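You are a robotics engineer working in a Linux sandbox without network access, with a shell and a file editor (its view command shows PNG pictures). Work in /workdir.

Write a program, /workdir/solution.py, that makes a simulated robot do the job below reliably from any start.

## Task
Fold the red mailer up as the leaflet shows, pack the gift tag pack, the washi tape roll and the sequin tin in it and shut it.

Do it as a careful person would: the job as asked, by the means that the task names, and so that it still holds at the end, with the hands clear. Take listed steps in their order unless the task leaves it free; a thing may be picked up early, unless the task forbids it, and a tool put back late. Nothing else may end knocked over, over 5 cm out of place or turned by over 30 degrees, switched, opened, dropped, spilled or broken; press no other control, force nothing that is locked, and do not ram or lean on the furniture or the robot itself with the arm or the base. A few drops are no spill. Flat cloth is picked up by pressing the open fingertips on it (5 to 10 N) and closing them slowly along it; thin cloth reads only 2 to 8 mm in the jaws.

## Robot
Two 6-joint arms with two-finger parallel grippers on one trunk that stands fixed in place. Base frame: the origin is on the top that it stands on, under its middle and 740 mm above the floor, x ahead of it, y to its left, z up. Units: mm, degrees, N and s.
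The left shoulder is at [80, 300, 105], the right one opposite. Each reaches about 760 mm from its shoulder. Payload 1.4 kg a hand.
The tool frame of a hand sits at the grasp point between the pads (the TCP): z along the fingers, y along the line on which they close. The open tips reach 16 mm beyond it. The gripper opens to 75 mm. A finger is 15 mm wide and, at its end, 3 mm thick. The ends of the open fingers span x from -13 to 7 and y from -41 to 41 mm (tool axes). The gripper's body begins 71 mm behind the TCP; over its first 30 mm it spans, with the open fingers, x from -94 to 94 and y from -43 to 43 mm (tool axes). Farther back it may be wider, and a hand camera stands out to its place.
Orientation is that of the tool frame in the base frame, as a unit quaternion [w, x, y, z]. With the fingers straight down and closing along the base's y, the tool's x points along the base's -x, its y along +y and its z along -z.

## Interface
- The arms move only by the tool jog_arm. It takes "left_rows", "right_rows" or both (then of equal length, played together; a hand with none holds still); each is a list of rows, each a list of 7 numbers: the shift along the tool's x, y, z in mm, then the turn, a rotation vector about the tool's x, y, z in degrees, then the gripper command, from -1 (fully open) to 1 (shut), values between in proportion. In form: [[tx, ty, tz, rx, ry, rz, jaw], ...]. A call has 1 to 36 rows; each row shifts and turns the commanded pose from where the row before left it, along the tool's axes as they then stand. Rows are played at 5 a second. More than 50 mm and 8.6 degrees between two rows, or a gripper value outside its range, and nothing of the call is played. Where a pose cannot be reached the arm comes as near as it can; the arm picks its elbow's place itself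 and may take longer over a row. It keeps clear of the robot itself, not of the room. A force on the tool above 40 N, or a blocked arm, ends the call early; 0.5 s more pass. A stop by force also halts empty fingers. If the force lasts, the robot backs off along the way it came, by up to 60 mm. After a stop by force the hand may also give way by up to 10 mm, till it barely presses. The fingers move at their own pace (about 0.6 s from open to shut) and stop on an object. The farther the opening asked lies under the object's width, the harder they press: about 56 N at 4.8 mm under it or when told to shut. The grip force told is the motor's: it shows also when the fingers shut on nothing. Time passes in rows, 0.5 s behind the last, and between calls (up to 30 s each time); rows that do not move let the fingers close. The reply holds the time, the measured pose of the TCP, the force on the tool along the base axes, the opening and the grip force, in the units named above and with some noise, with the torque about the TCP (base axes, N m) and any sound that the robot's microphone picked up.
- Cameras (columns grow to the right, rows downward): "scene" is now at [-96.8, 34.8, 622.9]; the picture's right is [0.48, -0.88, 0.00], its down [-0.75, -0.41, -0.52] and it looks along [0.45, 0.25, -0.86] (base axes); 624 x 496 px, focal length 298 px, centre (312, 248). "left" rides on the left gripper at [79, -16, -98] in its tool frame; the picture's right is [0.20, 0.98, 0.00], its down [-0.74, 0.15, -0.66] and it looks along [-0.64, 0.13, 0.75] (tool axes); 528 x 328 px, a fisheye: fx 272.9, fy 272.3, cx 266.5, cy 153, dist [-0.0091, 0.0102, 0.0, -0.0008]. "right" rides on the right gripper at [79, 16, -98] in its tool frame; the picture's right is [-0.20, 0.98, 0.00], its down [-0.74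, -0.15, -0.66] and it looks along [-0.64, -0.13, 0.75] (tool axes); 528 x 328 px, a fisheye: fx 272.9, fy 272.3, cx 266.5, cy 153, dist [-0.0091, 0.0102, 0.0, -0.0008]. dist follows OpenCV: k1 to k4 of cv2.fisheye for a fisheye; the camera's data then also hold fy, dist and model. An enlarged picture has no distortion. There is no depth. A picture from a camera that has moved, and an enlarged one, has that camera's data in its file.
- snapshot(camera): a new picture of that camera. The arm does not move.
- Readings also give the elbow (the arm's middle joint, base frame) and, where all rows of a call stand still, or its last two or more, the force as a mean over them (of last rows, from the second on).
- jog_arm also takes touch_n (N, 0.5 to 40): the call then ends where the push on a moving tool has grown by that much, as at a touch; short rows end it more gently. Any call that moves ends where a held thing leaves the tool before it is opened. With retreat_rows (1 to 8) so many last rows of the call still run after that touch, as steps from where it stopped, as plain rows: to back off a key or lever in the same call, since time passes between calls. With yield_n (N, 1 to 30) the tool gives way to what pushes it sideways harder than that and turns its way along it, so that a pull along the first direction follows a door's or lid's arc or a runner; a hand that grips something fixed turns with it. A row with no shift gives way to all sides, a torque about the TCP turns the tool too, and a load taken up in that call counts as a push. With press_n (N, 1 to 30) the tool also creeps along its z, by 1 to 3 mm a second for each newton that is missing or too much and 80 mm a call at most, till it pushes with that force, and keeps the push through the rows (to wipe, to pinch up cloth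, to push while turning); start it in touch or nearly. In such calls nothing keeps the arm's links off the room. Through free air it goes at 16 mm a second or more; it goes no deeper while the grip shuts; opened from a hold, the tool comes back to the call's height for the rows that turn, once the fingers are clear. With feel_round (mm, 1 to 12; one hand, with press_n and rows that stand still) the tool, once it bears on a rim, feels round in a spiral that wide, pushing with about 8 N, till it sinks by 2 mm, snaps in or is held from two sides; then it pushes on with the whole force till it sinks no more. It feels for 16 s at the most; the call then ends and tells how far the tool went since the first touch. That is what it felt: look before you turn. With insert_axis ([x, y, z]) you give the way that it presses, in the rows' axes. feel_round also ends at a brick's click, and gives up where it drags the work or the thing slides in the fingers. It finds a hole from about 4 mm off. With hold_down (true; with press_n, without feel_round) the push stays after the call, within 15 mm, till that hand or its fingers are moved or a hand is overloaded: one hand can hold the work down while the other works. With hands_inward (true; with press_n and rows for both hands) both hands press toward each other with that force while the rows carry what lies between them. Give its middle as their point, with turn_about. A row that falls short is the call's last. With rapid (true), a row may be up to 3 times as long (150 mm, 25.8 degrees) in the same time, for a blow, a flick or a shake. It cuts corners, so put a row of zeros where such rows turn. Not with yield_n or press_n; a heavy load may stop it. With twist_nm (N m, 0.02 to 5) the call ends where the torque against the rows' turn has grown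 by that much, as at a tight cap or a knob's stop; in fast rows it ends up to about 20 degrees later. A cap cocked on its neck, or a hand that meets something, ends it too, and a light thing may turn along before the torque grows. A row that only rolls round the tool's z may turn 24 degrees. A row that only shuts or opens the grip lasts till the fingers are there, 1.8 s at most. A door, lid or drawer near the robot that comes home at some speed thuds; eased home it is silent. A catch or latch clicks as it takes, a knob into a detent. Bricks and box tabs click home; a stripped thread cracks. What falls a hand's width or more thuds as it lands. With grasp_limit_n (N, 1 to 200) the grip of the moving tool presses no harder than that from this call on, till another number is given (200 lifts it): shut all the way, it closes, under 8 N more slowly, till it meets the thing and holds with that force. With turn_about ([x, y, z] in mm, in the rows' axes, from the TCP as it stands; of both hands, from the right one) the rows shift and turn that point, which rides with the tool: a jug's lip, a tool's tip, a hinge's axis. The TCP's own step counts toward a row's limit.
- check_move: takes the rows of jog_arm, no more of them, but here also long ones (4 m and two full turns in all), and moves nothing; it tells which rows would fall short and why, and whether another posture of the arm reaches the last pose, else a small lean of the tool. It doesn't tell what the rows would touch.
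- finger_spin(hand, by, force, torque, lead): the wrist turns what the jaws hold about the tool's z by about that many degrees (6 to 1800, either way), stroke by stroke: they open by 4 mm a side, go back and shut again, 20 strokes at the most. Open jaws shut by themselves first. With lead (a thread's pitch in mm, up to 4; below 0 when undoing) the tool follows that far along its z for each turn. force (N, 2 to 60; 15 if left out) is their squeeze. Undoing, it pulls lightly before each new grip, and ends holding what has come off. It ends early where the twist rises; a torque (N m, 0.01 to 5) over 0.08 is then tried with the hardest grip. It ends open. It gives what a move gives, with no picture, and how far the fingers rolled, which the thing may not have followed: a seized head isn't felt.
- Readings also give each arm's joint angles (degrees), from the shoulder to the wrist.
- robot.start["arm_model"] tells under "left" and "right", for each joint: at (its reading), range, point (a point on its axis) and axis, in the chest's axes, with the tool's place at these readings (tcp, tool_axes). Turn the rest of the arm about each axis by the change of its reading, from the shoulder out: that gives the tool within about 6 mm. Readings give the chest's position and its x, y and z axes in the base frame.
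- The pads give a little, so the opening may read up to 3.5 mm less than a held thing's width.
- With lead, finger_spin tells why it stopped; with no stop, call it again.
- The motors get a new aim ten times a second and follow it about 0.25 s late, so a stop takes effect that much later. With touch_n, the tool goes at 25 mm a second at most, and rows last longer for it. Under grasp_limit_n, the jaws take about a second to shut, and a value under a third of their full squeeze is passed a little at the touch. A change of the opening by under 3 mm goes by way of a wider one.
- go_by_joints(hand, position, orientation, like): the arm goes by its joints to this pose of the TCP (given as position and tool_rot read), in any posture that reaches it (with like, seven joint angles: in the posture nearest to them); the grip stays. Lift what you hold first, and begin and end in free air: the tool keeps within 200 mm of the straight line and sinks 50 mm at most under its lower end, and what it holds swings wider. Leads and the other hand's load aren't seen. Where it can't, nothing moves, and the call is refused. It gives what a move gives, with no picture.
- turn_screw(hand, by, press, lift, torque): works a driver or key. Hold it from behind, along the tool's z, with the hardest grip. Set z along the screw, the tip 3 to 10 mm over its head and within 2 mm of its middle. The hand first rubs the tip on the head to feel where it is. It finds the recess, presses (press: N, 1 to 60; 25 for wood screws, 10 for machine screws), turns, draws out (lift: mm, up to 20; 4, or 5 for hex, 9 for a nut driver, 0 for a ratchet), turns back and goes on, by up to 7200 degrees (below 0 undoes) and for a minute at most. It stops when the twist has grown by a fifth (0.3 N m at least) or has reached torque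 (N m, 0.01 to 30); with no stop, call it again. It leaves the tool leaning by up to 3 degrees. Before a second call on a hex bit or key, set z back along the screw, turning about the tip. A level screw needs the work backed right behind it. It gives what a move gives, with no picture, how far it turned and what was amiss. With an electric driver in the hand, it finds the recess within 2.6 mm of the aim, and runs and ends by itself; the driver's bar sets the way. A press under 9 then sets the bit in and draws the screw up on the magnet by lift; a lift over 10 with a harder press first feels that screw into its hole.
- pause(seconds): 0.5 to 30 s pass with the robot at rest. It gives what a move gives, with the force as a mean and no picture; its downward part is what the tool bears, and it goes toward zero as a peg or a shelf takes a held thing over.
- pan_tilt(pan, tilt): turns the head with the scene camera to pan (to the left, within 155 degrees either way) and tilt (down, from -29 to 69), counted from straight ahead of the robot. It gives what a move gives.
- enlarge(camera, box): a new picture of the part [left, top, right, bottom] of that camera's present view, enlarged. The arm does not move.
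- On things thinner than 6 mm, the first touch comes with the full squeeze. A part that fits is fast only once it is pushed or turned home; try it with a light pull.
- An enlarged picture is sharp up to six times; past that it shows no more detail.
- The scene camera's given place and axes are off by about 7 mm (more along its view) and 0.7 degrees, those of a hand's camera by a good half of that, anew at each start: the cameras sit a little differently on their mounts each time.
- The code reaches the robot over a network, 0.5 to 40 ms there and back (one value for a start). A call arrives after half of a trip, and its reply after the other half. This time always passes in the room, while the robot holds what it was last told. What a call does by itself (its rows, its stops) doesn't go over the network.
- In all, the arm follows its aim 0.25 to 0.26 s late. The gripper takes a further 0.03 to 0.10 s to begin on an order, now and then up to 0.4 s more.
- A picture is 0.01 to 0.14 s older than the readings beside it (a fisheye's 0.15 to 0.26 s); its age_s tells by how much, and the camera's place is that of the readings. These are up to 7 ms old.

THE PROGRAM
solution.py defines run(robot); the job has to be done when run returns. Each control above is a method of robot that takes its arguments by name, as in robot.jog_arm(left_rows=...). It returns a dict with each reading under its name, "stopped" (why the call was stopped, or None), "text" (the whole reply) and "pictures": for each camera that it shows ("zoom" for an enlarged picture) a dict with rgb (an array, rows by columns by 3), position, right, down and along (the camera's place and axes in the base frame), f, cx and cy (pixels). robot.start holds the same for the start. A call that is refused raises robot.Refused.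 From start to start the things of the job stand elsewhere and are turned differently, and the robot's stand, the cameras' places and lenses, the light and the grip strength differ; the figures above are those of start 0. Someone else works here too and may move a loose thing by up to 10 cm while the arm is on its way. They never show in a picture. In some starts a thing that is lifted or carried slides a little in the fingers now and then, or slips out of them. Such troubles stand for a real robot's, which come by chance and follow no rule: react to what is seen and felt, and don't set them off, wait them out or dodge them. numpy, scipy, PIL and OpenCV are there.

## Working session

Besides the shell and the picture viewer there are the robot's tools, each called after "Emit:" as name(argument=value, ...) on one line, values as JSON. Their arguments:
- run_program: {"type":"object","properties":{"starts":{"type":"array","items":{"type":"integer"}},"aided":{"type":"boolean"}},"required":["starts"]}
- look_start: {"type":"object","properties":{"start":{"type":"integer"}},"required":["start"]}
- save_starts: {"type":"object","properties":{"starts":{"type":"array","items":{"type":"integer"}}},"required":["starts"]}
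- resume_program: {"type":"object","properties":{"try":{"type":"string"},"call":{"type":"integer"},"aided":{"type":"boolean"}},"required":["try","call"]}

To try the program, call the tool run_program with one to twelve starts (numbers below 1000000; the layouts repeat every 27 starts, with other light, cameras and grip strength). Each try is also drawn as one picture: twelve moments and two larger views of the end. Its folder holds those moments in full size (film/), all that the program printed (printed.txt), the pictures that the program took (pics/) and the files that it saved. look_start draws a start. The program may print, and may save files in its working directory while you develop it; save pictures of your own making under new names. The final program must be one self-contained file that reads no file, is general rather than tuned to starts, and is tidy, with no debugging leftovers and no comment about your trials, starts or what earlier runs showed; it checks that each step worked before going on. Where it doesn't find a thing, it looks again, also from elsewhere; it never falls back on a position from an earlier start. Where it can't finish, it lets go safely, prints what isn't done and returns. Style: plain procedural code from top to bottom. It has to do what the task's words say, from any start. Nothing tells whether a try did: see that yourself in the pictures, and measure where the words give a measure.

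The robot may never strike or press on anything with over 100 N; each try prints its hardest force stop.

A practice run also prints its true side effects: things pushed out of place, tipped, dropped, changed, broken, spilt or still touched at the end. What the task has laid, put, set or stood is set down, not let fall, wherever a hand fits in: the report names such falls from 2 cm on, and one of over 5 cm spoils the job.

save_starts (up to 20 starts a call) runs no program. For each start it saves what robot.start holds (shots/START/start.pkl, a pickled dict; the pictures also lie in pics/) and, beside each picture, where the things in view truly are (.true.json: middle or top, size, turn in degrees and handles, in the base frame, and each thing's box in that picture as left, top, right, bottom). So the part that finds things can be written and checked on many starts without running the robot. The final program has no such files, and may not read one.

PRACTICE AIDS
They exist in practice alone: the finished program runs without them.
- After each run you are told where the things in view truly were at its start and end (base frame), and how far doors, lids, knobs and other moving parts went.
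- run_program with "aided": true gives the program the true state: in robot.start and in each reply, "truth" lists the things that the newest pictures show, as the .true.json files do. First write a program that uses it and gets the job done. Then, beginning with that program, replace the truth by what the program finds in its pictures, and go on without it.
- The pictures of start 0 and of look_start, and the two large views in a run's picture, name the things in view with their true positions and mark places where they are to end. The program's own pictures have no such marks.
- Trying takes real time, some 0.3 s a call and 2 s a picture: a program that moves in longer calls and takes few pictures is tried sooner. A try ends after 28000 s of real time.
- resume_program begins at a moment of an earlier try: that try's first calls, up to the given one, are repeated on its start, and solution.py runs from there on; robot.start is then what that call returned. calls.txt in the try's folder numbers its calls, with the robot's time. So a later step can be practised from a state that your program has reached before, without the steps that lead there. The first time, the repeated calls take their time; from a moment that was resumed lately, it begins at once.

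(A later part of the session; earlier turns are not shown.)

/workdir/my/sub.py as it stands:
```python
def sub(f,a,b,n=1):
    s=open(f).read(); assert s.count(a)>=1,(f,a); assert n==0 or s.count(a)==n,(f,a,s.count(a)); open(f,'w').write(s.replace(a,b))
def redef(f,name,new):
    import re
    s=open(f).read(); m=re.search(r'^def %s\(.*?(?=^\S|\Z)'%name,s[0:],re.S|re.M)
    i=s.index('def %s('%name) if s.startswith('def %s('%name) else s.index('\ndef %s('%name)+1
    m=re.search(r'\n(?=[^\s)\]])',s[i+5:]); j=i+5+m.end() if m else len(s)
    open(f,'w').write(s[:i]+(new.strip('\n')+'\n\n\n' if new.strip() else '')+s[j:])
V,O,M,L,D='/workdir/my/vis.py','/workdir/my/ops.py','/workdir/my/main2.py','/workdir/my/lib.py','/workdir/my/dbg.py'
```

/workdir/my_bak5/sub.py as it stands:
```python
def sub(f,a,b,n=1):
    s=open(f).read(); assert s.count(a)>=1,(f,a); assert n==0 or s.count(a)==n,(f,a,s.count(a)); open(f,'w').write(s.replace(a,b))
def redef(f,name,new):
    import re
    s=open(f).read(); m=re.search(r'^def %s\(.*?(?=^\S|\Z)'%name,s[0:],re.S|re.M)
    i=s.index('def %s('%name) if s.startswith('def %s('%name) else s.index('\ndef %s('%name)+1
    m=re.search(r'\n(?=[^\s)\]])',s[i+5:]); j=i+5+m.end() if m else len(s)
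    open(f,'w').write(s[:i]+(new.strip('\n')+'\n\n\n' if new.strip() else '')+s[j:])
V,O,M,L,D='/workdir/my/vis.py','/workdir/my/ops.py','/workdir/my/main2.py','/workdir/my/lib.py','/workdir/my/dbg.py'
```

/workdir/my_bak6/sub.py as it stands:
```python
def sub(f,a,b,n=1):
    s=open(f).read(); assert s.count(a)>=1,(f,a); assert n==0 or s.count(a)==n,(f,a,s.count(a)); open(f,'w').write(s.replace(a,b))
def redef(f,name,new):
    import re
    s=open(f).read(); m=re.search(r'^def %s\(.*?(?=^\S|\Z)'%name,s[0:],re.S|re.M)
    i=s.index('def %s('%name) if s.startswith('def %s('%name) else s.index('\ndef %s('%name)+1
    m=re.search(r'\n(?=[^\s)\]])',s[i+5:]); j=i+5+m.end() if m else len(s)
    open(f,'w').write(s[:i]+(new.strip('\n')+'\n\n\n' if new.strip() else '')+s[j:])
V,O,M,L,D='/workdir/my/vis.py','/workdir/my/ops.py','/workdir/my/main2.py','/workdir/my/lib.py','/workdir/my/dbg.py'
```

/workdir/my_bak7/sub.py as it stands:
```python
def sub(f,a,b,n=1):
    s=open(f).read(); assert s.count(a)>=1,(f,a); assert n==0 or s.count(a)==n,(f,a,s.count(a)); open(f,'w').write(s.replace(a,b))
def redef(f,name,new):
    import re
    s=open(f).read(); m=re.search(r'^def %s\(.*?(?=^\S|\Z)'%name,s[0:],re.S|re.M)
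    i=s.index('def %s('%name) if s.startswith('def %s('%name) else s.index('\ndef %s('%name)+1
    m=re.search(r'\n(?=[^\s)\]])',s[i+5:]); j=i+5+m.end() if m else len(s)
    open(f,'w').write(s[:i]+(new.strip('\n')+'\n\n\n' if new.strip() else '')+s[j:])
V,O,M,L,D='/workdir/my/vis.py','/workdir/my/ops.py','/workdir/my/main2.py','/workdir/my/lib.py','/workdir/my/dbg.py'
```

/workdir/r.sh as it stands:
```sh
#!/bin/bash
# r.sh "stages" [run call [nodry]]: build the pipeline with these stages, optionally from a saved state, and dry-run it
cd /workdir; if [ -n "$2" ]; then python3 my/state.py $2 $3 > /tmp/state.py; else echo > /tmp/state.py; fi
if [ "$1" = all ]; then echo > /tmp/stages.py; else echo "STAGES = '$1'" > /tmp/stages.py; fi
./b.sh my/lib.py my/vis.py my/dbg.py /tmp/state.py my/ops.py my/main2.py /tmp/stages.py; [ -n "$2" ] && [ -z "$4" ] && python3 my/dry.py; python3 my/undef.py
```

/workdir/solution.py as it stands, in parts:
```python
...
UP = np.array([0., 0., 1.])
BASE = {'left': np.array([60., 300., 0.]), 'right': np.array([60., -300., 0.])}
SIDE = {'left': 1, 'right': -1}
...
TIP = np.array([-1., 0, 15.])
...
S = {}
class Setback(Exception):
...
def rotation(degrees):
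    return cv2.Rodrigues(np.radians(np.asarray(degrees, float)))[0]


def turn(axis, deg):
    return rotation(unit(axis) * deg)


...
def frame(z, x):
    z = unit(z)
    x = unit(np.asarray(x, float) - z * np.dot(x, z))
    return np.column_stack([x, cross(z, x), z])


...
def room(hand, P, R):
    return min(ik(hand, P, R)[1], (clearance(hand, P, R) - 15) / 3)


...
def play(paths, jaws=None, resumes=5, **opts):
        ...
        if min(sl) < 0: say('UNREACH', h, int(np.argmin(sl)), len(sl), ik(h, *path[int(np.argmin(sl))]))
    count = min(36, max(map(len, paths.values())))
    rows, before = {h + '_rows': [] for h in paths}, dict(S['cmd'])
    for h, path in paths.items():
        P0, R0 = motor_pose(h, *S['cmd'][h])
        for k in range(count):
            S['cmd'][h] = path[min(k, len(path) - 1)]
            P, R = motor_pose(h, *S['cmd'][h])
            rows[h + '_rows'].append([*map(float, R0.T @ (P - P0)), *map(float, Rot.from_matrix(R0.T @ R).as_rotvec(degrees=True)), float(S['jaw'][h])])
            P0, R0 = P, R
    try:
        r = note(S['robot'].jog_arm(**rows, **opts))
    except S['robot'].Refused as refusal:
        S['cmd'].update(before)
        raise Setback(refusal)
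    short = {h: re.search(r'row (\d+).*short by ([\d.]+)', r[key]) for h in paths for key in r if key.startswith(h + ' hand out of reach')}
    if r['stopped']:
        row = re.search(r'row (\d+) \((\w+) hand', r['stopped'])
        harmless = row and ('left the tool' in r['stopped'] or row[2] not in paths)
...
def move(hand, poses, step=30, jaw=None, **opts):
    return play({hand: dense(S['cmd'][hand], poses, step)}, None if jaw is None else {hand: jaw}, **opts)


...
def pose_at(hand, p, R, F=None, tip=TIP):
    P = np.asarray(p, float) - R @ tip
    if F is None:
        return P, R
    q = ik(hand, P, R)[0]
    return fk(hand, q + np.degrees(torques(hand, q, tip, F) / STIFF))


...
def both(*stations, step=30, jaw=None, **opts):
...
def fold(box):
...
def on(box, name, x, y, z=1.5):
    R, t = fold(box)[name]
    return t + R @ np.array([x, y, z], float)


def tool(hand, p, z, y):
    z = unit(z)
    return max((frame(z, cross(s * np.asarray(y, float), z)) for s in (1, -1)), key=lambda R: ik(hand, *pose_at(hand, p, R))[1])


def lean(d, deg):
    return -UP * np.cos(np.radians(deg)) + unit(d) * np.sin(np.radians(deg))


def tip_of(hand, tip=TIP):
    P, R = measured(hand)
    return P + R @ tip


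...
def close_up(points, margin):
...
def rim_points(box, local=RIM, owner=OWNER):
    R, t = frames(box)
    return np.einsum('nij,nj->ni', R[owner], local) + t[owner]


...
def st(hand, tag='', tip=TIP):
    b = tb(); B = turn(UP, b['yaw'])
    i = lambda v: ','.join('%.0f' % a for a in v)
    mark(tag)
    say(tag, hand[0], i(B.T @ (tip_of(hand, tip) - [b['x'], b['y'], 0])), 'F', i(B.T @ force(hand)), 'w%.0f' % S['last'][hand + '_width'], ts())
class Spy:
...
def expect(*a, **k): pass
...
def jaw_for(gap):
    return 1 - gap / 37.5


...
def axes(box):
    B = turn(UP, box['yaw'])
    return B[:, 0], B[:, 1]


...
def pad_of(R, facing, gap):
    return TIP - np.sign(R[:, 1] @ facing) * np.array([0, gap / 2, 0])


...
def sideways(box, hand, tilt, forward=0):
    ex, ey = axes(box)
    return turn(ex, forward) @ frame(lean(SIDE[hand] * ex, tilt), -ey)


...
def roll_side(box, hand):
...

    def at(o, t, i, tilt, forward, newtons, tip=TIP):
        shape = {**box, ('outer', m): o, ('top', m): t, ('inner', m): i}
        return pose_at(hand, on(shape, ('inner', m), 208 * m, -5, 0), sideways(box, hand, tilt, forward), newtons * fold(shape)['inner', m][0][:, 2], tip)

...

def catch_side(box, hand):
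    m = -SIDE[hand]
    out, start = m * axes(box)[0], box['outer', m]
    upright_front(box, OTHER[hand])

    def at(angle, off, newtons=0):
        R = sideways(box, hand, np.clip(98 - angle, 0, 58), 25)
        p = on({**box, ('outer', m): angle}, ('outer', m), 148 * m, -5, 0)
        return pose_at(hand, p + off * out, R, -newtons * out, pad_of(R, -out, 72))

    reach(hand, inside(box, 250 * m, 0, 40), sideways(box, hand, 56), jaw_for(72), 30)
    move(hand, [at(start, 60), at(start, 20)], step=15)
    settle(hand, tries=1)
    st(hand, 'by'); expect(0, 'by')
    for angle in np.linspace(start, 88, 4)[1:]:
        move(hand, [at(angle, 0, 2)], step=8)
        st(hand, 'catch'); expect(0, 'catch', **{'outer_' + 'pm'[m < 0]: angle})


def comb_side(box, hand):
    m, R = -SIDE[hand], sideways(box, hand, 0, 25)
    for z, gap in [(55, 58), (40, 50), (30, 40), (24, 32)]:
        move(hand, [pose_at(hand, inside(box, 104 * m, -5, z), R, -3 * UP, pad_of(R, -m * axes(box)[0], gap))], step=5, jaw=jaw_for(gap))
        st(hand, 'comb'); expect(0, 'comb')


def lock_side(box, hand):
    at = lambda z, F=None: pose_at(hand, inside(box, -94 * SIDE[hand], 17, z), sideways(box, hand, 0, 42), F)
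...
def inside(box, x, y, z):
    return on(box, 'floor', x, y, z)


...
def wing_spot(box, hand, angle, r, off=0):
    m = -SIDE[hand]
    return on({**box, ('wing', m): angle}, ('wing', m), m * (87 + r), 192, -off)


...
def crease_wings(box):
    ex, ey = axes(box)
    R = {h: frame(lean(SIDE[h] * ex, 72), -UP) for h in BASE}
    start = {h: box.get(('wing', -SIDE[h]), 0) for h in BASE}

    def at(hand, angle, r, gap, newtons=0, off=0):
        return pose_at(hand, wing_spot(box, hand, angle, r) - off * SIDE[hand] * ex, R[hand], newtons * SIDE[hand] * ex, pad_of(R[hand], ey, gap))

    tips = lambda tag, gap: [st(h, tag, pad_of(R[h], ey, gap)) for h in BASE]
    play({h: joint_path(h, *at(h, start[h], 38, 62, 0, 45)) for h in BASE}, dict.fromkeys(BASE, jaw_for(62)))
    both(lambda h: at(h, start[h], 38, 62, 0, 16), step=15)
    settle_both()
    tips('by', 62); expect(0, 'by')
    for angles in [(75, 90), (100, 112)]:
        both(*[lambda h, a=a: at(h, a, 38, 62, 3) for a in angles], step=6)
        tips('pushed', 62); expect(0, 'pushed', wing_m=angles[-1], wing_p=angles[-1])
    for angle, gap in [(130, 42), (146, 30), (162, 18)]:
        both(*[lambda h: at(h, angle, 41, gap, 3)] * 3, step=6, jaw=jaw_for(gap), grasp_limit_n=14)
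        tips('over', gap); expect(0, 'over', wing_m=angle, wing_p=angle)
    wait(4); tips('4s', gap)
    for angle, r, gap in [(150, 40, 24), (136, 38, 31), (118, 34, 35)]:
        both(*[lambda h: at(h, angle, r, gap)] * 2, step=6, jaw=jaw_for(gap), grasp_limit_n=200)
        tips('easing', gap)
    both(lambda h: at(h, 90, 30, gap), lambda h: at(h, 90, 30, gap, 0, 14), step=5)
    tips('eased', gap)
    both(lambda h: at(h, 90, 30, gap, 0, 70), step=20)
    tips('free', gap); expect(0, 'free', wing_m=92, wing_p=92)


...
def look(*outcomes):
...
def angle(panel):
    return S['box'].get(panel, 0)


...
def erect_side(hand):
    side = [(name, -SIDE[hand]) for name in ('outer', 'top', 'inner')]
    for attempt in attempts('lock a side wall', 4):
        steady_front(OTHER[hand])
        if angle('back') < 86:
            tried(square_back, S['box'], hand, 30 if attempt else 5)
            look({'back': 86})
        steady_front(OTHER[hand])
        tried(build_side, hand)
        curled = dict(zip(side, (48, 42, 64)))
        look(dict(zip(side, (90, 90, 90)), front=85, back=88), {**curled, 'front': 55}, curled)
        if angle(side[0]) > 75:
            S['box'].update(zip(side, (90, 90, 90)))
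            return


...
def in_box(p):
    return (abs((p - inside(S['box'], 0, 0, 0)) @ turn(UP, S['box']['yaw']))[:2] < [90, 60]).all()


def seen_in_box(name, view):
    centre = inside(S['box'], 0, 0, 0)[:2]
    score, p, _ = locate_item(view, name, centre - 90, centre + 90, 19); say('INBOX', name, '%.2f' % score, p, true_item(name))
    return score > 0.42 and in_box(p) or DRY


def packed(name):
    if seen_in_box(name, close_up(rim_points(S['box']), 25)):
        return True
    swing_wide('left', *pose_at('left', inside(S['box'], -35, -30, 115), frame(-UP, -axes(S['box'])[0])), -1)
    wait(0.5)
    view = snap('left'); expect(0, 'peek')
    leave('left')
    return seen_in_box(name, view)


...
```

```bash
cd /workdir; sed -n 228,268p runs/086_start60/lines.txt | cut -c1-170; echo; sed -n 334,346p runs/086_start62/lines.txt | cut -c1-170; echo;  sed -n 274,290p runs/086_start62/lines.txt | cut -c1-170; echo; sed -n 190,206p runs/086_start64/lines.txt | cut -c1-170; echo; sed -n 192,218p runs/086_start70/lines.txt | cut -c1-170
```

```text
4s r 25,40,138 F 2,-2,-0 w18 (285,-22,271) F90 B91 w+164 w-147
easing l -69,36,134 F 0,1,0 w24 (285,-24,271) F90 B91 T-4 w+158 w-135
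easing r 27,36,136 F -1,2,1 w24 (285,-24,271) F90 B91 T-4 w+158 w-135
easing l -84,29,133 F 1,1,0 w31 (287,-29,270) F90 B91 w+150 w-102
easing r 28,29,135 F -0,1,-0 w31 (287,-29,270) F90 B91 w+150 w-102
easing l -108,26,129 F 1,1,-0 w35 (285,-40,270) F90 B91 w+145 w-85
easing r 29,25,132 F -1,1,1 w35 (285,-40,270) F90 B91 w+145 w-85
eased l -169,30,130 F 2,-2,-1 w35 (282,-71,271) F90 B91 w+144 w-85
eased r 30,25,131 F -1,-2,0 w35 (282,-71,271) F90 B91 w+144 w-85
free l -279,37,130 F 1,-2,0 w35 (281,-127,272) F89 B91 w+144 w-85
free r 29,25,131 F -3,-2,-0 w35 (281,-127,272) F89 B91 w+144 w-85
LOOK fold_wings (258,-123,263) F90 B93 L-3 w+95 w-104 mis51 WIDE | err w-+20
UNREACH right 26 27 (array([ -48.2,  -27.4,  128.8,  101.2,   23.3, -136.4]), np.float64(-18.37858746796678))
UNREACH right 0 5 (array([ -35.9,  -32.3,  130.8,   98.5,   27.5, -123.5]), np.float64(-10.516609893879703))
SETBACK bend_tuck row 1 steps farther than a row can; nothing moved
UNREACH right 0 4 (array([ -48.9,  -27.2,  128.5,   97.6,   23.9, -131.7]), np.float64(-13.719004562463255))
UNREACH right 2 3 (array([ -59.7,  -21.4,  111.2,  101.8,   22.7, -127.1]), np.float64(-13.756562055565198))
UNREACH right 0 1 (array([ -61.5,  -16.3,  108.2,  100.4,   22.3, -129. ]), np.float64(-12.397920626697797))
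UNREACH right 0 25 (array([ -59. ,  -16.2,  108.4,   99. ,   21.4, -123.8]), np.float64(-10.987608156091738))
LOOK wings (257,-123,264) F90 B93 L-3 w+93 w-93 mis55  | err
UNREACH right 26 27 (array([ -48.2,  -27.4,  128.8,  101.2,   23.3, -136.5]), np.float64(-18.493799507307386))
UNREACH right 0 5 (array([ -35.9,  -32.2,  130.8,   98.6,   27.5, -123.7]), np.float64(-10.556203611937093))
SETBACK bend_tuck row 1 steps farther than a row can; nothing moved
UNREACH right 0 4 (array([ -48.7,  -27.2,  128.5,   97.6,   23.9, -131.5]), np.float64(-13.473393241980915))
UNREACH right 2 3 (array([ -59.1,  -21.6,  111.2,  101.9,   22.7, -125.9]), np.float64(-13.888306257877403))
UNREACH right 0 1 (array([ -60.9,  -16.5,  108.3,  100.4,   22.3, -127.9]), np.float64(-12.447300954570721))
UNREACH right 0 25 (array([ -58.5,  -16.5,  108.5,   99. ,   21.4, -122.8]), np.float64(-11.035013270849731))
LOOK wings (257,-123,264) F90 T3 B93 L-3 w+93 w-93 mis47  | err T+5
UNREACH right 26 27 (array([ -48.3,  -27.4,  128.8,  101.2,   23.3, -136.5]), np.float64(-18.518198995612067))
STOP None ['row 27 (row 27: joint 4, 6 at its end (1 is at the shoulder); short by 10.0 mm and 3.0 degrees)']
STOP None ['row 2 (row 2: joint 4 at its end (1 is at the shoulder); short by 25.0 mm and 3.0 degrees)']
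held r 45,-64,40 F 2,-0,10 w2 (287,-18,269) F89 B91 w+94 w-85
LOOK bend_tuck (285,-17,269) F90 T3 B93 L-3 w+93 w-93 mis0  | err T+5
pinched l -56,55,216 F -2,0,1 w2 (287,-18,269) F89 B91 w+94 w-85
tuck l -56,49,209 F -1,1,4 w2 (287,-18,269) F89 B89 L-3 T43 w+94 w-85
tuck l -56,63,186 F -2,-1,3 w2 (287,-18,269) F89 B84 L-8 T98 w+94 w-85
5s l -56,62,186 F -2,-1,2 w2 (287,-18,269) F89 B84 L-8 T98 w+94 w-85
free l -111,7,212 F 0,-0,-3 w40 (286,-17,270) F89 B88 T51 w+94 w-84
LOOK bend_tuck (285,-16,269) F90 T53 B91 L-3 w+93 w-93 mis403  | err
held r 46,-62,40 F -3,1,9 w2 (266,-11,253) F89 B88 T51 w+94 w-84
LOOK wings (267,-11,253) F88 T52 B92 L-3 w+93 w-93 mis802 WIDE | err

UNREACH left 0 4 (array([ -4.1,  40.1,  58.5, 109.7, -49.4, 125.3]), np.float64(-21.652768202475954))
UNREACH left 2 3 (array([-11.2,  32.9,  68.3,  99. , -52.3, 115. ]), np.float64(-10.95982086441272))
astride l -107,122,122 F 0,1,-0 w56 (304,-1,269) F89 B86 L-3 w+59 w-59
UNREACH left 0 4 (array([-11.2,  32.9,  68.3,  99. , -52.3, 115. ]), np.float64(-10.95982086441272))
pinched l -105,121,122 F -0,0,-1 w0 (307,-2,270) F89 B86 w+58 w-59
 r 99,44,141 F 1,-0,0 w2 (307,-2,270) F89 B86 w+58 w-59
UNREACH left 0 30 (array([-10.9,  27.9,  75.5,  91.1, -53.7, 107.8]), np.float64(-3.134606502496851))
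SETBACK bend_wings row 1 steps farther than a row can; nothing moved
UNREACH left 0 3 (array([-11.3,  32.9,  68.2,  95.3, -52.4, 114.9]), np.float64(-7.340472061793733))
UNREACH left 2 3 (array([ -3.7,  41.9,  44.6, 111.8, -50.7, 126.9]), np.float64(-23.826248195654543))
UNREACH left 0 1 (array([ -2. ,  58.6,  13.8, 127.9, -50.1, 129.4]), np.float64(-39.88390286483779))
LOOK fold_wings (306,-1,271) F90 B92 L-12 w+59 w-60 mis850 WIDE | err B+6 L-8
UNREACH left 0 12 (array([ -3.2,  39.3,  49.6, 108.2, -52.4, 124.2]), np.float64(-20.187482251326657))

done l -96,-52,87 F -1,-0,-1 w37 (279,-3,270) F89 B85 L-10
LOOK erect_side (279,-2,270) F90 B88 L-12 mis852 WIDE | err o-+62 i-+13
HOVER gift tag pack 0.35 [ 349. -176.    9.] 8 (array([ 353.1, -310.3,   14. ]), -59.0, 0)
HOVER washi tape roll 0.83 [ 259. -300.    9.] None (array([ 263.1, -305.5,   14. ]), -63.0, 0)
HOVER sequin tin 0.29 [ 214. -311.    9.] None (array([ 219.1, -324.6,   14. ]), -74.0, 0)
SETBACK fetch the gift tag pack is not under the hand
UNREACH right 2 3 (array([  -2. ,   21.6,   67.5,   98.6,   18.4, -115.3]), np.float64(-10.646045316617048))
UNREACH right 0 1 (array([  -3.9,   27. ,   59.4,  101.9,   18.1, -117.2]), np.float64(-13.934052239714646))
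UNREACH right 0 23 (array([  -3.7,   25.2,   61.8,  100.3,   17.3, -112.1]), np.float64(-12.334315571098657))
LOOK pack (280,-2,270) F89 B88 L-12 mis785 WIDE | err
ITEM gift tag pack [307.  72.  14.] 0
INBOX gift tag pack 0.28 [191.   43.1   6. ] (array([ 353.1, -310.3,   14. ]), -59.0, 0)
INBOX gift tag pack 0.28 [197.   41.1   6. ] (array([ 353.1, -310.3,   14. ]), -59.0, 0)
spot gift tag pack 0.62 [ 354. -306.    9.] 304 (array([ 353.1, -310.3,   14. ]), -59.0, 0)
spot washi tape roll 0.81 [ 263. -300.    9.] None (array([ 263.1, -305.5,   14. ]), -63.0, 0)
spot sequin tin 0.77 [ 220. -319.    9.] None (array([ 219.1, -324.6,   14. ]), -74.0, 0)
HOVER gift tag pack 0.88 [ 354. -311.    9.] 302 (array([ 353.1, -310.3,   14. ]), -59.0, 0)

before l 22,13,20 F -0,0,0 w0 (277,-6,270) F89 B86
nudged l -19,10,14 F 2,1,0 w0 (277,-6,270) F89 B86
LOOK pack (277,-4,270) F90 B86 mis0  | err
ITEM gift tag pack [-47.  12.  11.] 0
INBOX gift tag pack 0.80 [290.5  41.7   6. ] (array([289.1,  41.2,  11. ]), -7.0, 0)
HOVER washi tape roll 0.85 [250. 553.   9.] None (array([247.6, 555. ,  14. ]), 56.0, 0)
HOVER sequin tin 0.80 [327. 505.   9.] None (array([322.9, 505.4,  14. ]), 56.0, 0)
down [262.7 566.8  26.2] [-1.8 -1.4  9.8]
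SETBACK fetch a finger came down on something
LOOK pack (277,-4,270) F91 B86 mis0  | err
ITEM washi tape roll [-566.   17.   14.] 0
INBOX washi tape roll 0.11 [278.   33.8   6. ] (array([291.6, 560.2,  14. ]), 55.0, 0)
INBOX washi tape roll 0.39 [344.  -48.2   6. ] (array([291.6, 560.2,  14. ]), 55.0, 0)
spot washi tape roll 0.68 [291. 553.   9.] None (array([291.6, 560.2,  14. ]), 55.0, 0)
spot sequin tin 0.65 [322. 500.   9.] None (array([322.9, 505.4,  14. ]), 56.0, 0)
HOVER washi tape roll 0.90 [292. 562.   9.] None (array([291.6, 560.2,  14. ]), 55.0, 0)
HOVER sequin tin 0.85 [324. 507.   9.] None (array([322.9, 505.4,  14. ]), 56.0, 0)

nudged l -21,11,15 F 3,1,-1 w0 (281,-6,269) F88 B86 L-3
LOOK pack (281,-6,269) F88 B87 L-4 mis18  | err
ITEM gift tag pack [-47.2  13.2  11. ] 0
INBOX gift tag pack 0.82 [295.5  41.4   6. ] (array([294.4,  40.8,  11. ]), -7.0, 0)
HOVER washi tape roll 0.90 [ 89. 620.   9.] None (array([ 86.6, 618.2,  14. ]), 82.0, 0)
HOVER sequin tin 0.81 [179. 608.   9.] None (array([175.6, 605.5,  14. ]), 82.0, 0)
down [ 88.6 627.4  12.2] [-0.7 -1.7  5.4]
gripped [ 87.8 624.9  12.5] 44.4
LOOK fetch (281,-6,269) F88 B87 L-4 mis14  | err
STOP stopped in row 2 (left hand): the held thing left the tool; the commanded pose is now the measured one []
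SETBACK fetch nothing in the fingers
LOOK pack (281,-6,269) F88 B87 L-4 mis14  | err
ITEM washi tape roll [20.9  6.4 11. ] 0
INBOX washi tape roll 0.55 [287.4 -27.5   6. ] (array([286.6, -27.2,  11. ]), -1.0, 0)
HOVER sequin tin 0.84 [178. 608.   9.] None (array([175.6, 607.5,  14. ]), 82.0, 0)
down [177.4 608.2  24.8] [ 1.3 -3.6 16.5]
SETBACK fetch a finger came down on something
LOOK pack (281,-6,269) F88 B87 L-4 mis14  | err
ITEM sequin tin [-634.3 -159.1   14. ] 0
INBOX sequin tin -0.30 [284.4  42.5   6. ] (array([130.5, 630.3,  14. ]), 80.0, 0)
INBOX sequin tin -0.06 [185.4  90.5   6. ] (array([130.5, 630.3,  14. ]), 80.0, 0)
spot sequin tin 0.40 [  36. -510.    9.] None (array([130.5, 630.3,  14. ]), 80.0, 0)
spot sequin tin 0.80 [134. 629.   9.] None (array([130.5, 630.3,  14. ]), 80.0, 0)
spot sequin tin 0.07 [ 50. 403.   9.] None (array([130.5, 630.3,  14. ]), 80.0, 0)
HOVER sequin tin 0.84 [133. 631.   9.] None (array([130.5, 630.3,  14. ]), 80.0, 0)
down [132.5 632.5  10.7] [ 0.  -0.4  5.2]
gripped [133.  632.5  11.1] 48.5
```

```bash
cd /workdir; sed -n 40,160p runs/086_start35/lines.txt | grep -v -E "^(g |[0-9]|UNREACH|over|arc|flip l)" | cut -c1-150
```

```text
flipped l -33,-62,44 F -1,0,-0 w75 (204,114,-25) F21
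LOOK raise_front (203,114,-24) F19 mis128  | err
ROOMY (272,97,185)  [-60.   6.   5.] 3
ROOMY (272,-97,-5)  [-40.   6.  -5.] 11
ROOMY (206,110,-68)  [-46.   0.   0.] 2
ROOMY (207,109,-82)  [-52.  -6.   0.] 14
ROOMY (208,108,-97)  [-12.  -6.   0.] 40
ROOMY (208,107,-112)  [-26.  12.   0.] 29
ROOMY (209,106,-126)  [-52.  12.   0.] 14
ROOMY (210,105,-141)  [-46. -12.   0.] 2
ROOMY (211,104,-155)  [-14.  12.   0.] 1
ROOMY (209,73,-21)  [-12.   0.   0.] 0
ROOMY (212,52,-20)  [-12.  12.   0.] 5
ROOMY (215,32,-18)  [-12.   0.   0.] 9
ROOMY (218,11,-17)  [-34.   0.   0.] 1
ROOMY (220,-9,-16)  [-40.   6.   0.] 2
ROOMY (223,-30,-14)  [-46.  12.   0.] 2
ROOMY (226,-50,-13)  [-52.  12.   0.] 2
ROOMY (229,-71,-11)  [-52. -12.   0.] 5
carry {'left': 6, 'right': 11}
ROOMY (209,73,-21)  [-12.   0.   0.] 0
ROOMY (212,52,-20)  [-12.  12.   0.] 5
ROOMY (215,32,-18)  [-12.   0.   0.] 9
ROOMY (218,11,-17)  [-34.   0.   0.] 1
ROOMY (220,-9,-16)  [-40.   6.   0.] 2
ROOMY (223,-30,-14)  [-46.  12.   0.] 2
ROOMY (226,-50,-13)  [-52.  12.   0.] 2
ROOMY (229,-71,-11)  [-52. -12.   0.] 5
carry right 116.0 (232,-91,-10) 
astride r 26,-88,7 F 0,-0,0 w75 (204,114,-25) F21
closing r 24,-96,16 F 0,-3,8 w39 (205,119,-24) F32
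gripped r 25,-75,50 F -1,-3,0 w7 (208,125,-24) F74 tilt2
carried r 27,-71,53 F -2,-0,1 w6 (223,-94,-7) F76 B3 fe-18 tilt3
left r 40,-102,87 F 1,-1,-2 w75 (222,-79,-10) F42 fe-18
LOOK turn_blank (222,-78,-9) F42 mis1057 WIDE | err fe--18
flip ease left 4.009242246290419 [ 0.  0. -1.]
abut l 24,305,3 F -2,3,4 w75 (222,-79,-10) F42 fe-18
anchored l 25,234,6 F 1,-2,19 w74 (222,-79,-10) F42 fe-18
 l 24,308,2 F 1,-2,19 w74 (222,-79,-10) F42 fe-18
squeezed l 25,242,5 F 1,2,21 w62 (221,-77,-10) F42 fe-18
flipped l 19,240,44 F 0,-0,-0 w75 (221,-78,-11) F41 T20 fe-18
LOOK raise_back (222,-77,-10) F42 T12 mis1008 WIDE | err T-8 fe--18
hold r -9,-17,1 F 4,-7,20 w0 (221,-74,-11) F39 T20 fe-18
LOOK bend_back (222,-73,-11) F42 T12 mis678  | err T-8 fe--18
level l 15,321,8 F -1,0,0 w40 (221,-74,-11) F39 T20 fe-18
under l 16,287,7 F 2,4,1 w40 (221,-74,-11) F39 T20 fe-18
pinched l 14,274,38 F -1,-0,-1 w2 (221,-73,-11) F39 B4 L3 T19 fe-18
off l 15,254,174 F -1,-2,-2 w30 (222,-71,-12) F39 B26 T3 fe-18
LOOK bend_back (222,-70,-11) F42 T5 B26 mis665  | err fe--18
low l 12,274,43 F 1,2,-1 w0 (222,-71,-12) F39 B26 T3 fe-18
lifted l 16,179,157 F 2,1,-2 w0 (222,-71,-12) F39 B51 L4 T3 fe-18
down l 15,101,54 F -3,7,5 w0 (222,-71,-12) F39 B56 fe-18
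dwell l 16,16,31 F 1,7,15 w0 (222,-71,-12) F39 B149 L-29 be+-36 fe-18 be--36
free l 12,182,69 F -1,-2,0 w0 (222,-71,-12) F39 B84 L-12 T-3 be+-36 fe-18 be--16
LOOK raise_back (220,-69,-12) F38 B85 L-14 be+-23 be--17 mis2492 WIDE | err fe--18
ROOMY (285,-55,-48)  [-68.  66.   0.] 4
ROOMY (220,-61,-15)  [-46.  -6.   0.] 2
ROOMY (220,-53,-19)  [-40.   0.   0.] 2
ROOMY (219,-45,-22)  [-40.   0.   0.] 2
ROOMY (219,-37,-26)  [-28.   6.   0.] 1
ROOMY (219,-29,-30)  [-20.  12.   0.] 1
ROOMY (218,-21,-33)  [-14.  12.   0.] 1
ROOMY (218,-13,-37)  [ 0. 12.  0.] 0
ROOMY (218,-5,-41)  [-8.  6.  0.] 0
carry right 115.9 (217,11,-48) 
astride r -25,-83,16 F -0,-1,1 w75 (221,-71,-12) F39 B84 L-12 T-3 be+-16 fe-18 be--16
closing r -26,-64,20 F -0,1,3 w2 (219,-73,-12) F84 B79 L-12 T-3 be+-16 fe-18 be--16
gripped r -26,-61,39 F 0,-1,0 w2 (217,-72,-12) F79 B79 L-12 T-3 be+-15 fe-18 be--15 tilt9
carried r -25,-62,45 F 1,-2,2 w2 (206,10,311) F78 B79 L-12 T-3 be+-15 fe--84 be--11 tilt11
left r -37,-97,73 F -0,-1,-1 w75 (224,5,314) F46 B78 L-12 T-3 be+-15 fe--44 be--11 tilt14
LOOK turn_blank (223,6,315) F73 B66 L-14 be+-23 be--17 mis4244 WIDE | err F+26 fe-+44 B-12
ROOMY (280,0,270)  [-12.  28.   0.] 1
ROOMY (232,10,306)  [-8.  6.  0.] 0
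ROOMY (237,13,302)  [-8.  6.  0.] 0
carry right 116.0 (268,28,270) 
astride r 22,-55,35 F -1,-0,0 w75 (226,6,314) F46 B78 L-12 T-3 be+-11 fe--42 be--11 tilt13
closing r 23,-62,33 F -0,-1,0 w2 (230,13,315) F86 B73 L-12 T-3 be+-12 fe--40 be--11 tilt3
gripped r 21,-63,35 F -1,2,-0 w3 (227,7,315) F84 B74 L-12 T-3 be+-12 fe--40 be--11 tilt4
carried r 22,-62,39 F -1,0,1 w3 (257,28,270) F83 B74 L-12 T-3 be+-12 fe--40 be--11 tilt6
left r 24,-95,65 F -0,0,-2 w75 (271,27,270) F49 B74 L-12 T-3 be+-12 fe--40 be--12 tilt7
LOOK turn_blank (272,29,271) F100 B70 L-14 be+-23 be--17 mis1408 WIDE | err F+51 fe-+40
ROOMY (275,0,270)  [-88. -28. -20.] 5
astride r 39,-37,23 F 1,0,1 w75 (253,34,270) F40 B74 L-13 T-3 be+-12 fe--40 be--12
STOP None ["row 7 (row 7: the arm would meet the robot's body; short by 10.0 mm and 2.0 degrees)"]
STOP None ["row 1 (row 1: the arm would meet the robot's body; short by 22.0 mm and 4.0 degrees)"]
STOP None ["row 1 (row 1: the arm would meet the robot's body; short by 24.0 mm and 5.0 degrees)"]
STOP None ["row 1 (row 1: the arm would meet the robot's body; short by 24.0 mm and 5.0 degrees)"]
STOP None ["row 1 (row 1: the arm would meet the robot's body; short by 23.0 mm and 5.0 degrees)"]
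STOP None ["row 1 (row 1: the arm would meet the robot's body; short by 22.0 mm and 5.0 degrees)"]
SETBACK hold_wall out of reach
STOP None ["row 7 (row 7: the arm would meet the robot's body; short by 6.0 mm and 0.0 degrees)"]
STOP None ["row 1 (row 1: the arm would meet the robot's body; short by 27.0 mm and 6.0 degrees)"]
LOOK steady_front (168,-4,267) F45 B70 L-14 be+-23 be--17 mis807 WIDE | err F+6 fe-+18
STOP None ["row 1 (row 1: the arm would meet the robot's body; short by 5.0 mm and 1.0 degrees)"]
STOP None ["row 1 (row 1: the arm would meet the robot's body; short by 6.0 mm and 1.0 degrees)"]
astride r 40,-81,22 F 1,1,0 w75 (168,-5,266) F40 B72 L-13 T-3 be+-12 fe--17 be--12 tilt4
held r 43,-64,21 F -3,0,17 w2 (190,-30,249) F82 B71 L-13 T-3 be+-12 fe--24 be--12
LOOK steady_front (189,-28,250) F83 B72 L-14 be+-23 be--17 mis1255 WIDE | err fe-+24
```

```bash
cd /workdir; sed -n 205,228p runs/086_start60/lines.txt | cut -c1-120; echo; sed -n 290,334p runs/086_start62/lines.txt | grep -v HOVER| cut -c1-130; for r in 084 086; do for f in runs/${r}_start*/lines.txt; do echo -n "$f "; grep -A8 -m1 "^squeezed" $f | grep -E "^(flip |g |STOP)" | awk '{ if ($1=="flip") {split($5,a,","); printf "%s/%s/%s ", a[3],$6,$8} else printf "%s%s ", $1, $2}'; echo; done; done
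```

```text
pinched l -116,58,132 F -1,1,2 w2 (283,-3,270) F90 B91
 r 117,59,132 F 1,2,-1 w2 (283,-3,270) F90 B91
bent l -71,33,133 F -4,-1,-0 w2 (282,-2,270) F90 B91 w+33 w-122
 r 112,41,132 F 1,2,1 w2 (282,-2,270) F90 B91 w+33 w-122
bent l -101,33,133 F 1,0,-1 w2 (283,-2,270) F90 B91 w+120 w-58
 r 73,31,132 F 2,-2,-0 w2 (283,-2,270) F90 B91 w+120 w-58
bent l -102,32,132 F 1,1,-0 w2 (283,-3,270) F90 B91 w+58 w-58
 r 103,34,132 F -1,1,1 w2 (283,-3,270) F90 B91 w+58 w-58
free l -204,13,129 F 2,-1,-2 w40 (283,-3,270) F90 B91 w+58 w-58
LOOK fold_wings (284,-3,270) F89 B93 L-3 w+59 w-58 mis11  | err
by l -124,29,133 F -1,1,-0 w62 (283,-3,270) F90 B91 w+58 w-58
by r 123,27,131 F 1,2,0 w62 (283,-3,270) F90 B91 w+58 w-58
pushed l -85,21,136 F -2,2,0 w62 (282,-2,270) F90 B91 w+97 w-96
pushed r 85,21,134 F 2,1,-0 w62 (282,-2,270) F90 B91 w+97 w-96
pushed l -71,22,136 F -3,0,-1 w62 (283,-2,270) F90 B91 w+118 w-118
pushed r 71,22,135 F 2,1,0 w62 (283,-2,270) F90 B91 w+118 w-118
over l -61,16,135 F -2,0,-0 w45 (292,-6,272) F90 B91 w+125 w-124
over r 53,14,135 F 1,1,0 w48 (292,-6,272) F90 B91 w+125 w-124
over l -63,28,137 F -1,0,1 w30 (287,-15,271) F90 B91 w+153 w-133
over r 37,29,138 F 1,0,1 w28 (287,-15,271) F90 B91 w+153 w-133
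over l -63,41,137 F -1,-1,0 w16 (282,-20,269) F90 B91 w+172 w-153
over r 26,45,138 F 1,-3,0 w10 (282,-20,269) F90 B91 w+172 w-153
4s l -64,40,137 F -1,-2,0 w18 (285,-22,271) F90 B91 w+164 w-147
4s r 25,40,138 F 2,-2,-0 w18 (285,-22,271) F90 B91 w+164 w-147

down [ 354.9 -311.1   11.9] [-2.2 -0.1  8.2]
gripped [ 355.  -310.4   12.3] 49.0
LOOK fetch (280,-2,270) F89 B88 L-12 mis784 WIDE | err
low r 19,-2,28 F 1,-1,1 w49 (280,-3,270) F89 B86 L-9
down r 17,11,9 F -1,-1,5 w49 (280,-3,270) F89 B86 L-9
before r -24,11,18 F 1,-1,0 w0 (280,-3,270) F89 B86 L-9
nudged r 16,10,14 F -2,1,0 w0 (280,-4,270) F89 B86 L-9
LOOK pack (280,-3,270) F89 B88 L-12 mis798 WIDE | err
ITEM gift tag pack [45. 11. 11.] 0
INBOX gift tag pack 0.83 [292.  -46.5   6. ] (array([291.6, -49.4,  11. ]), 6.0, 0)
down [ 265.  -302.6    9.7] [-1.5  0.5  7.2]
gripped [ 264.8 -302.8   10.1] 45.1
LOOK fetch (281,-3,270) F89 B88 L-12 mis800 WIDE | err
low r -20,25,26 F 2,-1,0 w45 (280,-4,270) F89 B86 L-9
down r -22,34,15 F 1,-2,5 w45 (286,-2,270) F89 B86 L-9
LOOK pack (286,-1,270) F89 B88 L-12 mis939 WIDE | err
ITEM washi tape roll [-20.  32.  11.] 0
INBOX washi tape roll 0.48 [317.3  19.    6. ] (array([318.4,  17.6,  11. ]), -91.0, 0)
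down [ 217.3 -324.6    9.2] [-1.2 -0.2  6.1]
gripped [ 216.5 -324.     9.9] 48.6
LOOK fetch (286,-1,270) F89 B88 L-12 mis938 WIDE | err
low r -35,-22,26 F 1,0,-1 w49 (286,-2,270) F89 B86 L-9
down r -36,-8,9 F -0,-0,3 w49 (286,-2,270) F89 B86 L-9
LOOK pack (286,-1,270) F89 B88 L-12 mis941 WIDE | err
ITEM sequin tin [-35.  -8.  11.] 0
INBOX sequin tin 0.74 [276.9  33.7   6. ] (array([278.4,  32.6,  11. ]), -33.0, 0)
astride l -117,80,130 F -0,3,0 w56 (286,-2,270) F89 B86 L-9
pinched l -117,65,130 F -1,1,0 w3 (298,-1,269) F89 B86 L3
 r 116,65,129 F 1,0,1 w2 (298,-1,269) F89 B86 L3
bent l -72,35,135 F -2,-0,-0 w3 (301,-1,269) F89 B86 w+33 w-121 tilt2
 r 110,46,133 F -0,0,1 w2 (301,-1,269) F89 B86 w+33 w-121 tilt2
bent l -104,36,135 F -0,1,-0 w3 (305,-2,269) F89 B86 w+120 w-58 tilt3
 r 71,34,135 F 4,-1,-1 w2 (305,-2,269) F89 B86 w+120 w-58 tilt3
bent l -104,33,135 F -1,0,-1 w3 (306,-1,269) F89 B86 w+58 w-59 tilt3
 r 102,36,137 F -0,0,1 w2 (306,-1,269) F89 B86 w+58 w-59 tilt3
free l -203,14,139 F 2,-1,-2 w39 (304,-1,269) F89 B86 L-3 w+59 w-59
LOOK fold_wings (303,0,269) F90 B92 L-12 w+57 w--25 mis1675 WIDE | err B+6 w--84 L-8
UNREACH left 12 13 (array([ -1.8,  43. ,  54.2, 113.3, -48.3, 128.3]), np.float64(-25.293340956069983))
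UNREACH left 0 4 (array([ -4.1,  40.1,  58.5, 109.7, -49.4, 125.3]), np.float64(-21.652768202475954))
runs/084_start12/lines.txt 
runs/084_start32/lines.txt 23/w69/F12 21/w68/F28 17/w16/F8 /0./-1.] 
runs/084_start34/lines.txt 
runs/084_start35/lines.txt 25/w56/F12 26/w56/F26 18/w22/ /0.1/] 
runs/084_start50/lines.txt 24/w65/F12 21/w45/ /0./-1.] 
runs/084_start53/lines.txt 23/w62/F12 22/w62/F26 22/w62/F40 23/w61/F54 
runs/084_start58/lines.txt 24/w70/F12 23/w67/F28 19/w10/F8 /0./-1.] 
runs/084_start59/lines.txt 24/w64/F12 22/w63/F26 22/w62/F40 21/w61/F54 
runs/084_start60/lines.txt 25/w62/F12 24/w62/F26 26/w62/F40 25/w61/F55 
runs/084_start63/lines.txt 25/w62/F11 24/w62/F26 24/w62/F40 23/w61/F54 
runs/084_start7/lines.txt 23/w61/F12 23/w58/F4 18/w22/F4 /0./-1.] 
runs/084_start8/lines.txt 22/w39/ /0.1/] 
runs/086_start34/lines.txt 23/w58/F12 g9.4 24/w58/F26 g19.7 24/w58/F41 g19.9 23/w58/F55 
runs/086_start35/lines.txt 24/w57/F13 g8.4 25/w57/F26 g19.7 26/w57/F41 g20.1 25/w57/F55 
runs/086_start58/lines.txt 24/w64/F12 g11.3 24/w61/F26 g15.0 22/w61/F40 g15.1 21/w61/F54 
runs/086_start60/lines.txt 25/w61/F12 g7.8 24/w61/F26 g16.3 25/w61/F40 g16.5 23/w61/F55 
runs/086_start62/lines.txt /0.1/] 
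runs/086_start64/lines.txt 24/w69/F12 g10.9 STOPstopped /0./-1.] 
runs/086_start65/lines.txt 23/w64/F12 g9.2 23/w61/F26 g14.8 21/w61/F40 g14.4 21/w61/F55 
runs/086_start67/lines.txt 24/w65/F12 g9.3 23/w61/F26 g15.9 22/w61/F41 g15.7 21/w61/F55 
runs/086_start68/lines.txt 23/w62/F12 g8.0 23/w62/F26 g14.9 23/w62/F40 g15.2 22/w61/F54 
runs/086_start69/lines.txt 22/w64/F12 g9.2 23/w61/F26 g15.4 21/w61/F41 g15.4 20/w61/F55 
runs/086_start7/lines.txt 23/w34/ g0.0 /0.1/] 
runs/086_start70/lines.txt 25/w65/F13 g13.7 STOPstopped /0./-1.] 
```

```bash
cd /workdir; cp -r my my_bak8; cat > /tmp/ed.py <<'EOF'
exec(open('/workdir/my/sub.py').read())
sub(L,"""            rows[h + '_rows'].append([*map(float, R0.T @ (P - P0)), *map(float, Rot.from_matrix(R0.T @ R).as_rotvec(degrees=True)), float(S['jaw'][h])])
            P0, R0 = P, R
""","""            row = np.r_[R0.T @ (P - P0), Rot.from_matrix(R0.T @ R).as_rotvec(degrees=True)]
            row /= max(1, np.linalg.norm(row[:3]) / 49.5, np.linalg.norm(row[3:]) / 8.55)
            rows[h + '_rows'].append([*row.tolist(), float(S['jaw'][h])])
            P0, R0 = P0 + R0 @ row[:3], R0 @ rotation(row[3:])
""")
s=open(O).read(); i=s.index("    def at(o, t, i, tilt, forward, newtons, tip=TIP):"); j=s.index("def catch_side")
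s=s[:i]+'''    def at(o, t, i, tilt, forward, newtons, gap=0):
        shape, R = {**box, ('outer', m): o, ('top', m): t, ('inner', m): i}, sideways(box, hand, tilt, forward)
        return pose_at(hand, on(shape, ('inner', m), 208 * m, -5, 0), R, newtons * fold(shape)['inner', m][0][:, 2], pad_of(R, m * axes(box)[0], gap))

    move(hand, [at(20, 3, 5, 56, 0, 1), at(40, 5, 10, 52, 0, 1), at(62, 8, 12, 45, 5, 2)], step=8)
    st(hand, 'roll')
    for newtons in (3, 7):
        move(hand, [at(82, 12, 18, 35, 12, 2), at(85, 25, 30, 25, 20, newtons)], step=8)
        st(hand, 'roll' if newtons < 5 else 'again'); expect(0, 'roll', **{k + '_' + 'pm'[m < 0]: v for k, v in dict(outer=85, top=25, inner=30).items()})
        if abs((tip_of(hand) - inside(box, 0, 0, 0)) @ axes(box)[0]) < 86:
            break
    else:
        raise Setback('the side wall does not roll over')
    for gap in (20, 40, 58):
        move(hand, [at(85, 25, 30, 25, 20, 3, gap)] * 2, jaw=jaw_for(gap))
    st(hand, 'spread'); expect(0, 'spread')
    move(hand, [at(85, 40, 45, 18, 25, 4, 58)], step=8)
    st(hand, 'open'); expect(0, 'open', **{k + '_' + 'pm'[m < 0]: v for k, v in dict(outer=85, top=40, inner=45).items()})


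'''+s[j:]
open(O,'w').write(s)
sub(O,"""        st(hand, 'comb'); expect(0, 'comb')
""","""        st(hand, 'comb'); expect(0, 'comb')
        if tip_of(hand)[2] > z + 21:
            raise Setback('a finger came down on the side wall')
""")
sub(O,"""    both(lambda h: at(h, 90, 30, gap, 0, 70), step=20)
""","""    for gap in (50, 66):
        both(*[lambda h: at(h, 90, gap - 5, gap, 0, 14)] * 2, jaw=jaw_for(gap))
    both(lambda h: at(h, 90, gap - 5, gap, 0, 70), step=20)
""")
sub(M,"""        curled = dict(zip(side, (48, 42, 64)))
        look(dict(zip(side, (90, 90, 90)), front=85, back=88), {**curled, 'front': 55}, curled)
""","""        sprung = [dict(zip(side, (48, 45, inner)), front=55 if attempt or hand == 'right' else 85) for inner in (64, 0)]
        look(dict(zip(side, (90, 90, 90)), front=85, back=88), *sprung)
""")
sub(M,"front=55 if attempt or hand == 'right' else 85","front=85 if angle(('outer', SIDE[hand])) else 55")
sub(M,"""def seen_in_box(name, view):""","""def seen_in_box(name, view, likeness):""")
sub(M,"score > 0.42 and in_box(p)","score > likeness and in_box(p)")
sub(M,"close_up(rim_points(S['box']), 25)):\n        return True","close_up(rim_points(S['box']), 25), 0.38):\n        return True")
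sub(M,"return seen_in_box(name, view)","return seen_in_box(name, view, 0.55)")
EOF
python3 /tmp/ed.py; ./r.sh all; cat > /tmp/w.py <<'EOF'
import sys; sys.path.insert(0,'/workdir')
import solution as M, numpy as np
from solution import *
def test(box):
    out=[]
    ex,ey=axes(box)
    for h in BASE:
        sl=[]
        for a,r in [(0,100),(0,30),(122,30),(35,30),(58,85),(20,125),(58,100)]:
            R = turn(UP, SIDE[h] * a) @ frame(lean(SIDE[h] * ex, 55), -UP); sl.append(room(h,*pose_at(h,wing_spot(box,h,a,r,-1.5),R)))
        R=frame(lean(SIDE[h] * ex, 72), -UP)
        for a,r,gap,off in [(58,38,62,45),(162,41,18,0),(90,61,66,70)]:
            sl.append(room(h,*pose_at(h, wing_spot(box, h, a, r) - off * SIDE[h] * ex, R, None, pad_of(R, ey, gap))))
        out.append(np.round(sl).astype(int))
    return out
for x,y,yaw,lid in [(260,0,270,0),(270,0,270,0),(280,0,270,0),(290,0,270,0),(300,0,270,0),(280,0,270,-12),(280,30,270,0),(280,-30,270,0),(280,0,262,0),(280,0,278,0)]:
    print(x,y,yaw,lid,*test(dict(x=x,y=y,yaw=yaw,back=88,lid=lid,front=90)))
for hand in BASE:
  for y in (-120,-80,-40,0,40,80,120):
    box=dict(x=275,y=y,yaw=270); ex,ey=axes(box); m=-SIDE[hand]; p=inside(box,45*m,-63,42); R=tool(hand,p,lean(-m*ex,32),ey)
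    print(hand,y,[round(room(hand,*pose_at(hand,q,R))) for q in (inside(box,220*m,-85,105),inside(box,80*m,-68,100),p)])
EOF
python3 /tmp/w.py
```

```text
260 0 270 0 [14 35  5 23  9 22  5 16 24 14] [14 35  5 23  9 22  5 16 24 14]
270 0 270 0 [14 35  7 26 10 25  6 16 24 15] [14 35  7 26 10 25  6 16 24 15]
280 0 270 0 [14 34  9 29 12 28  8 16 23 15] [14 34  9 29 12 28  8 16 23 15]
290 0 270 0 [14 33 11 32 14 31 10 16 23 15] [14 33 11 32 14 31 10 16 23 15]
300 0 270 0 [14 33 13 35 16 35 12 16 23 15] [14 33 13 35 16 35 12 16 23 15]
280 0 270 -12 [14 34 11 33 17 33 13 16 23 13] [14 34 11 33 17 33 13 16 23 13]
280 30 270 0 [ 6 26 14 26  5 23  1  2 20 -3] [23 37  4 34 20 27 16 16 27 16]
280 -30 270 0 [23 37  4 34 20 27 16 16 27 16] [ 6 26 14 26  5 23  1  2 20 -3]
280 0 262 0 [ 4 23 23 38 14 27  9  1 19 -1] [22 38 -4 22 15 13 12 16 30 16]
280 0 278 0 [22 38 -4 22 15 13 12 16 30 16] [ 4 23 23 38 14 27  9  1 19 -1]
left -120 [16, 46, 56]
left -80 [13, 38, 46]
left -40 [13, 29, 36]
left 0 [8, 22, 27]
left 40 [1, 18, 19]
left 80 [-5, 16, 14]
left 120 [-14, 14, 13]
right -120 [-14, 14, 13]
right -80 [-5, 16, 14]
right -40 [1, 18, 19]
right 0 [8, 22, 27]
right 40 [13, 29, 36]
right 80 [13, 38, 46]
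right 120 [16, 46, 56]
```

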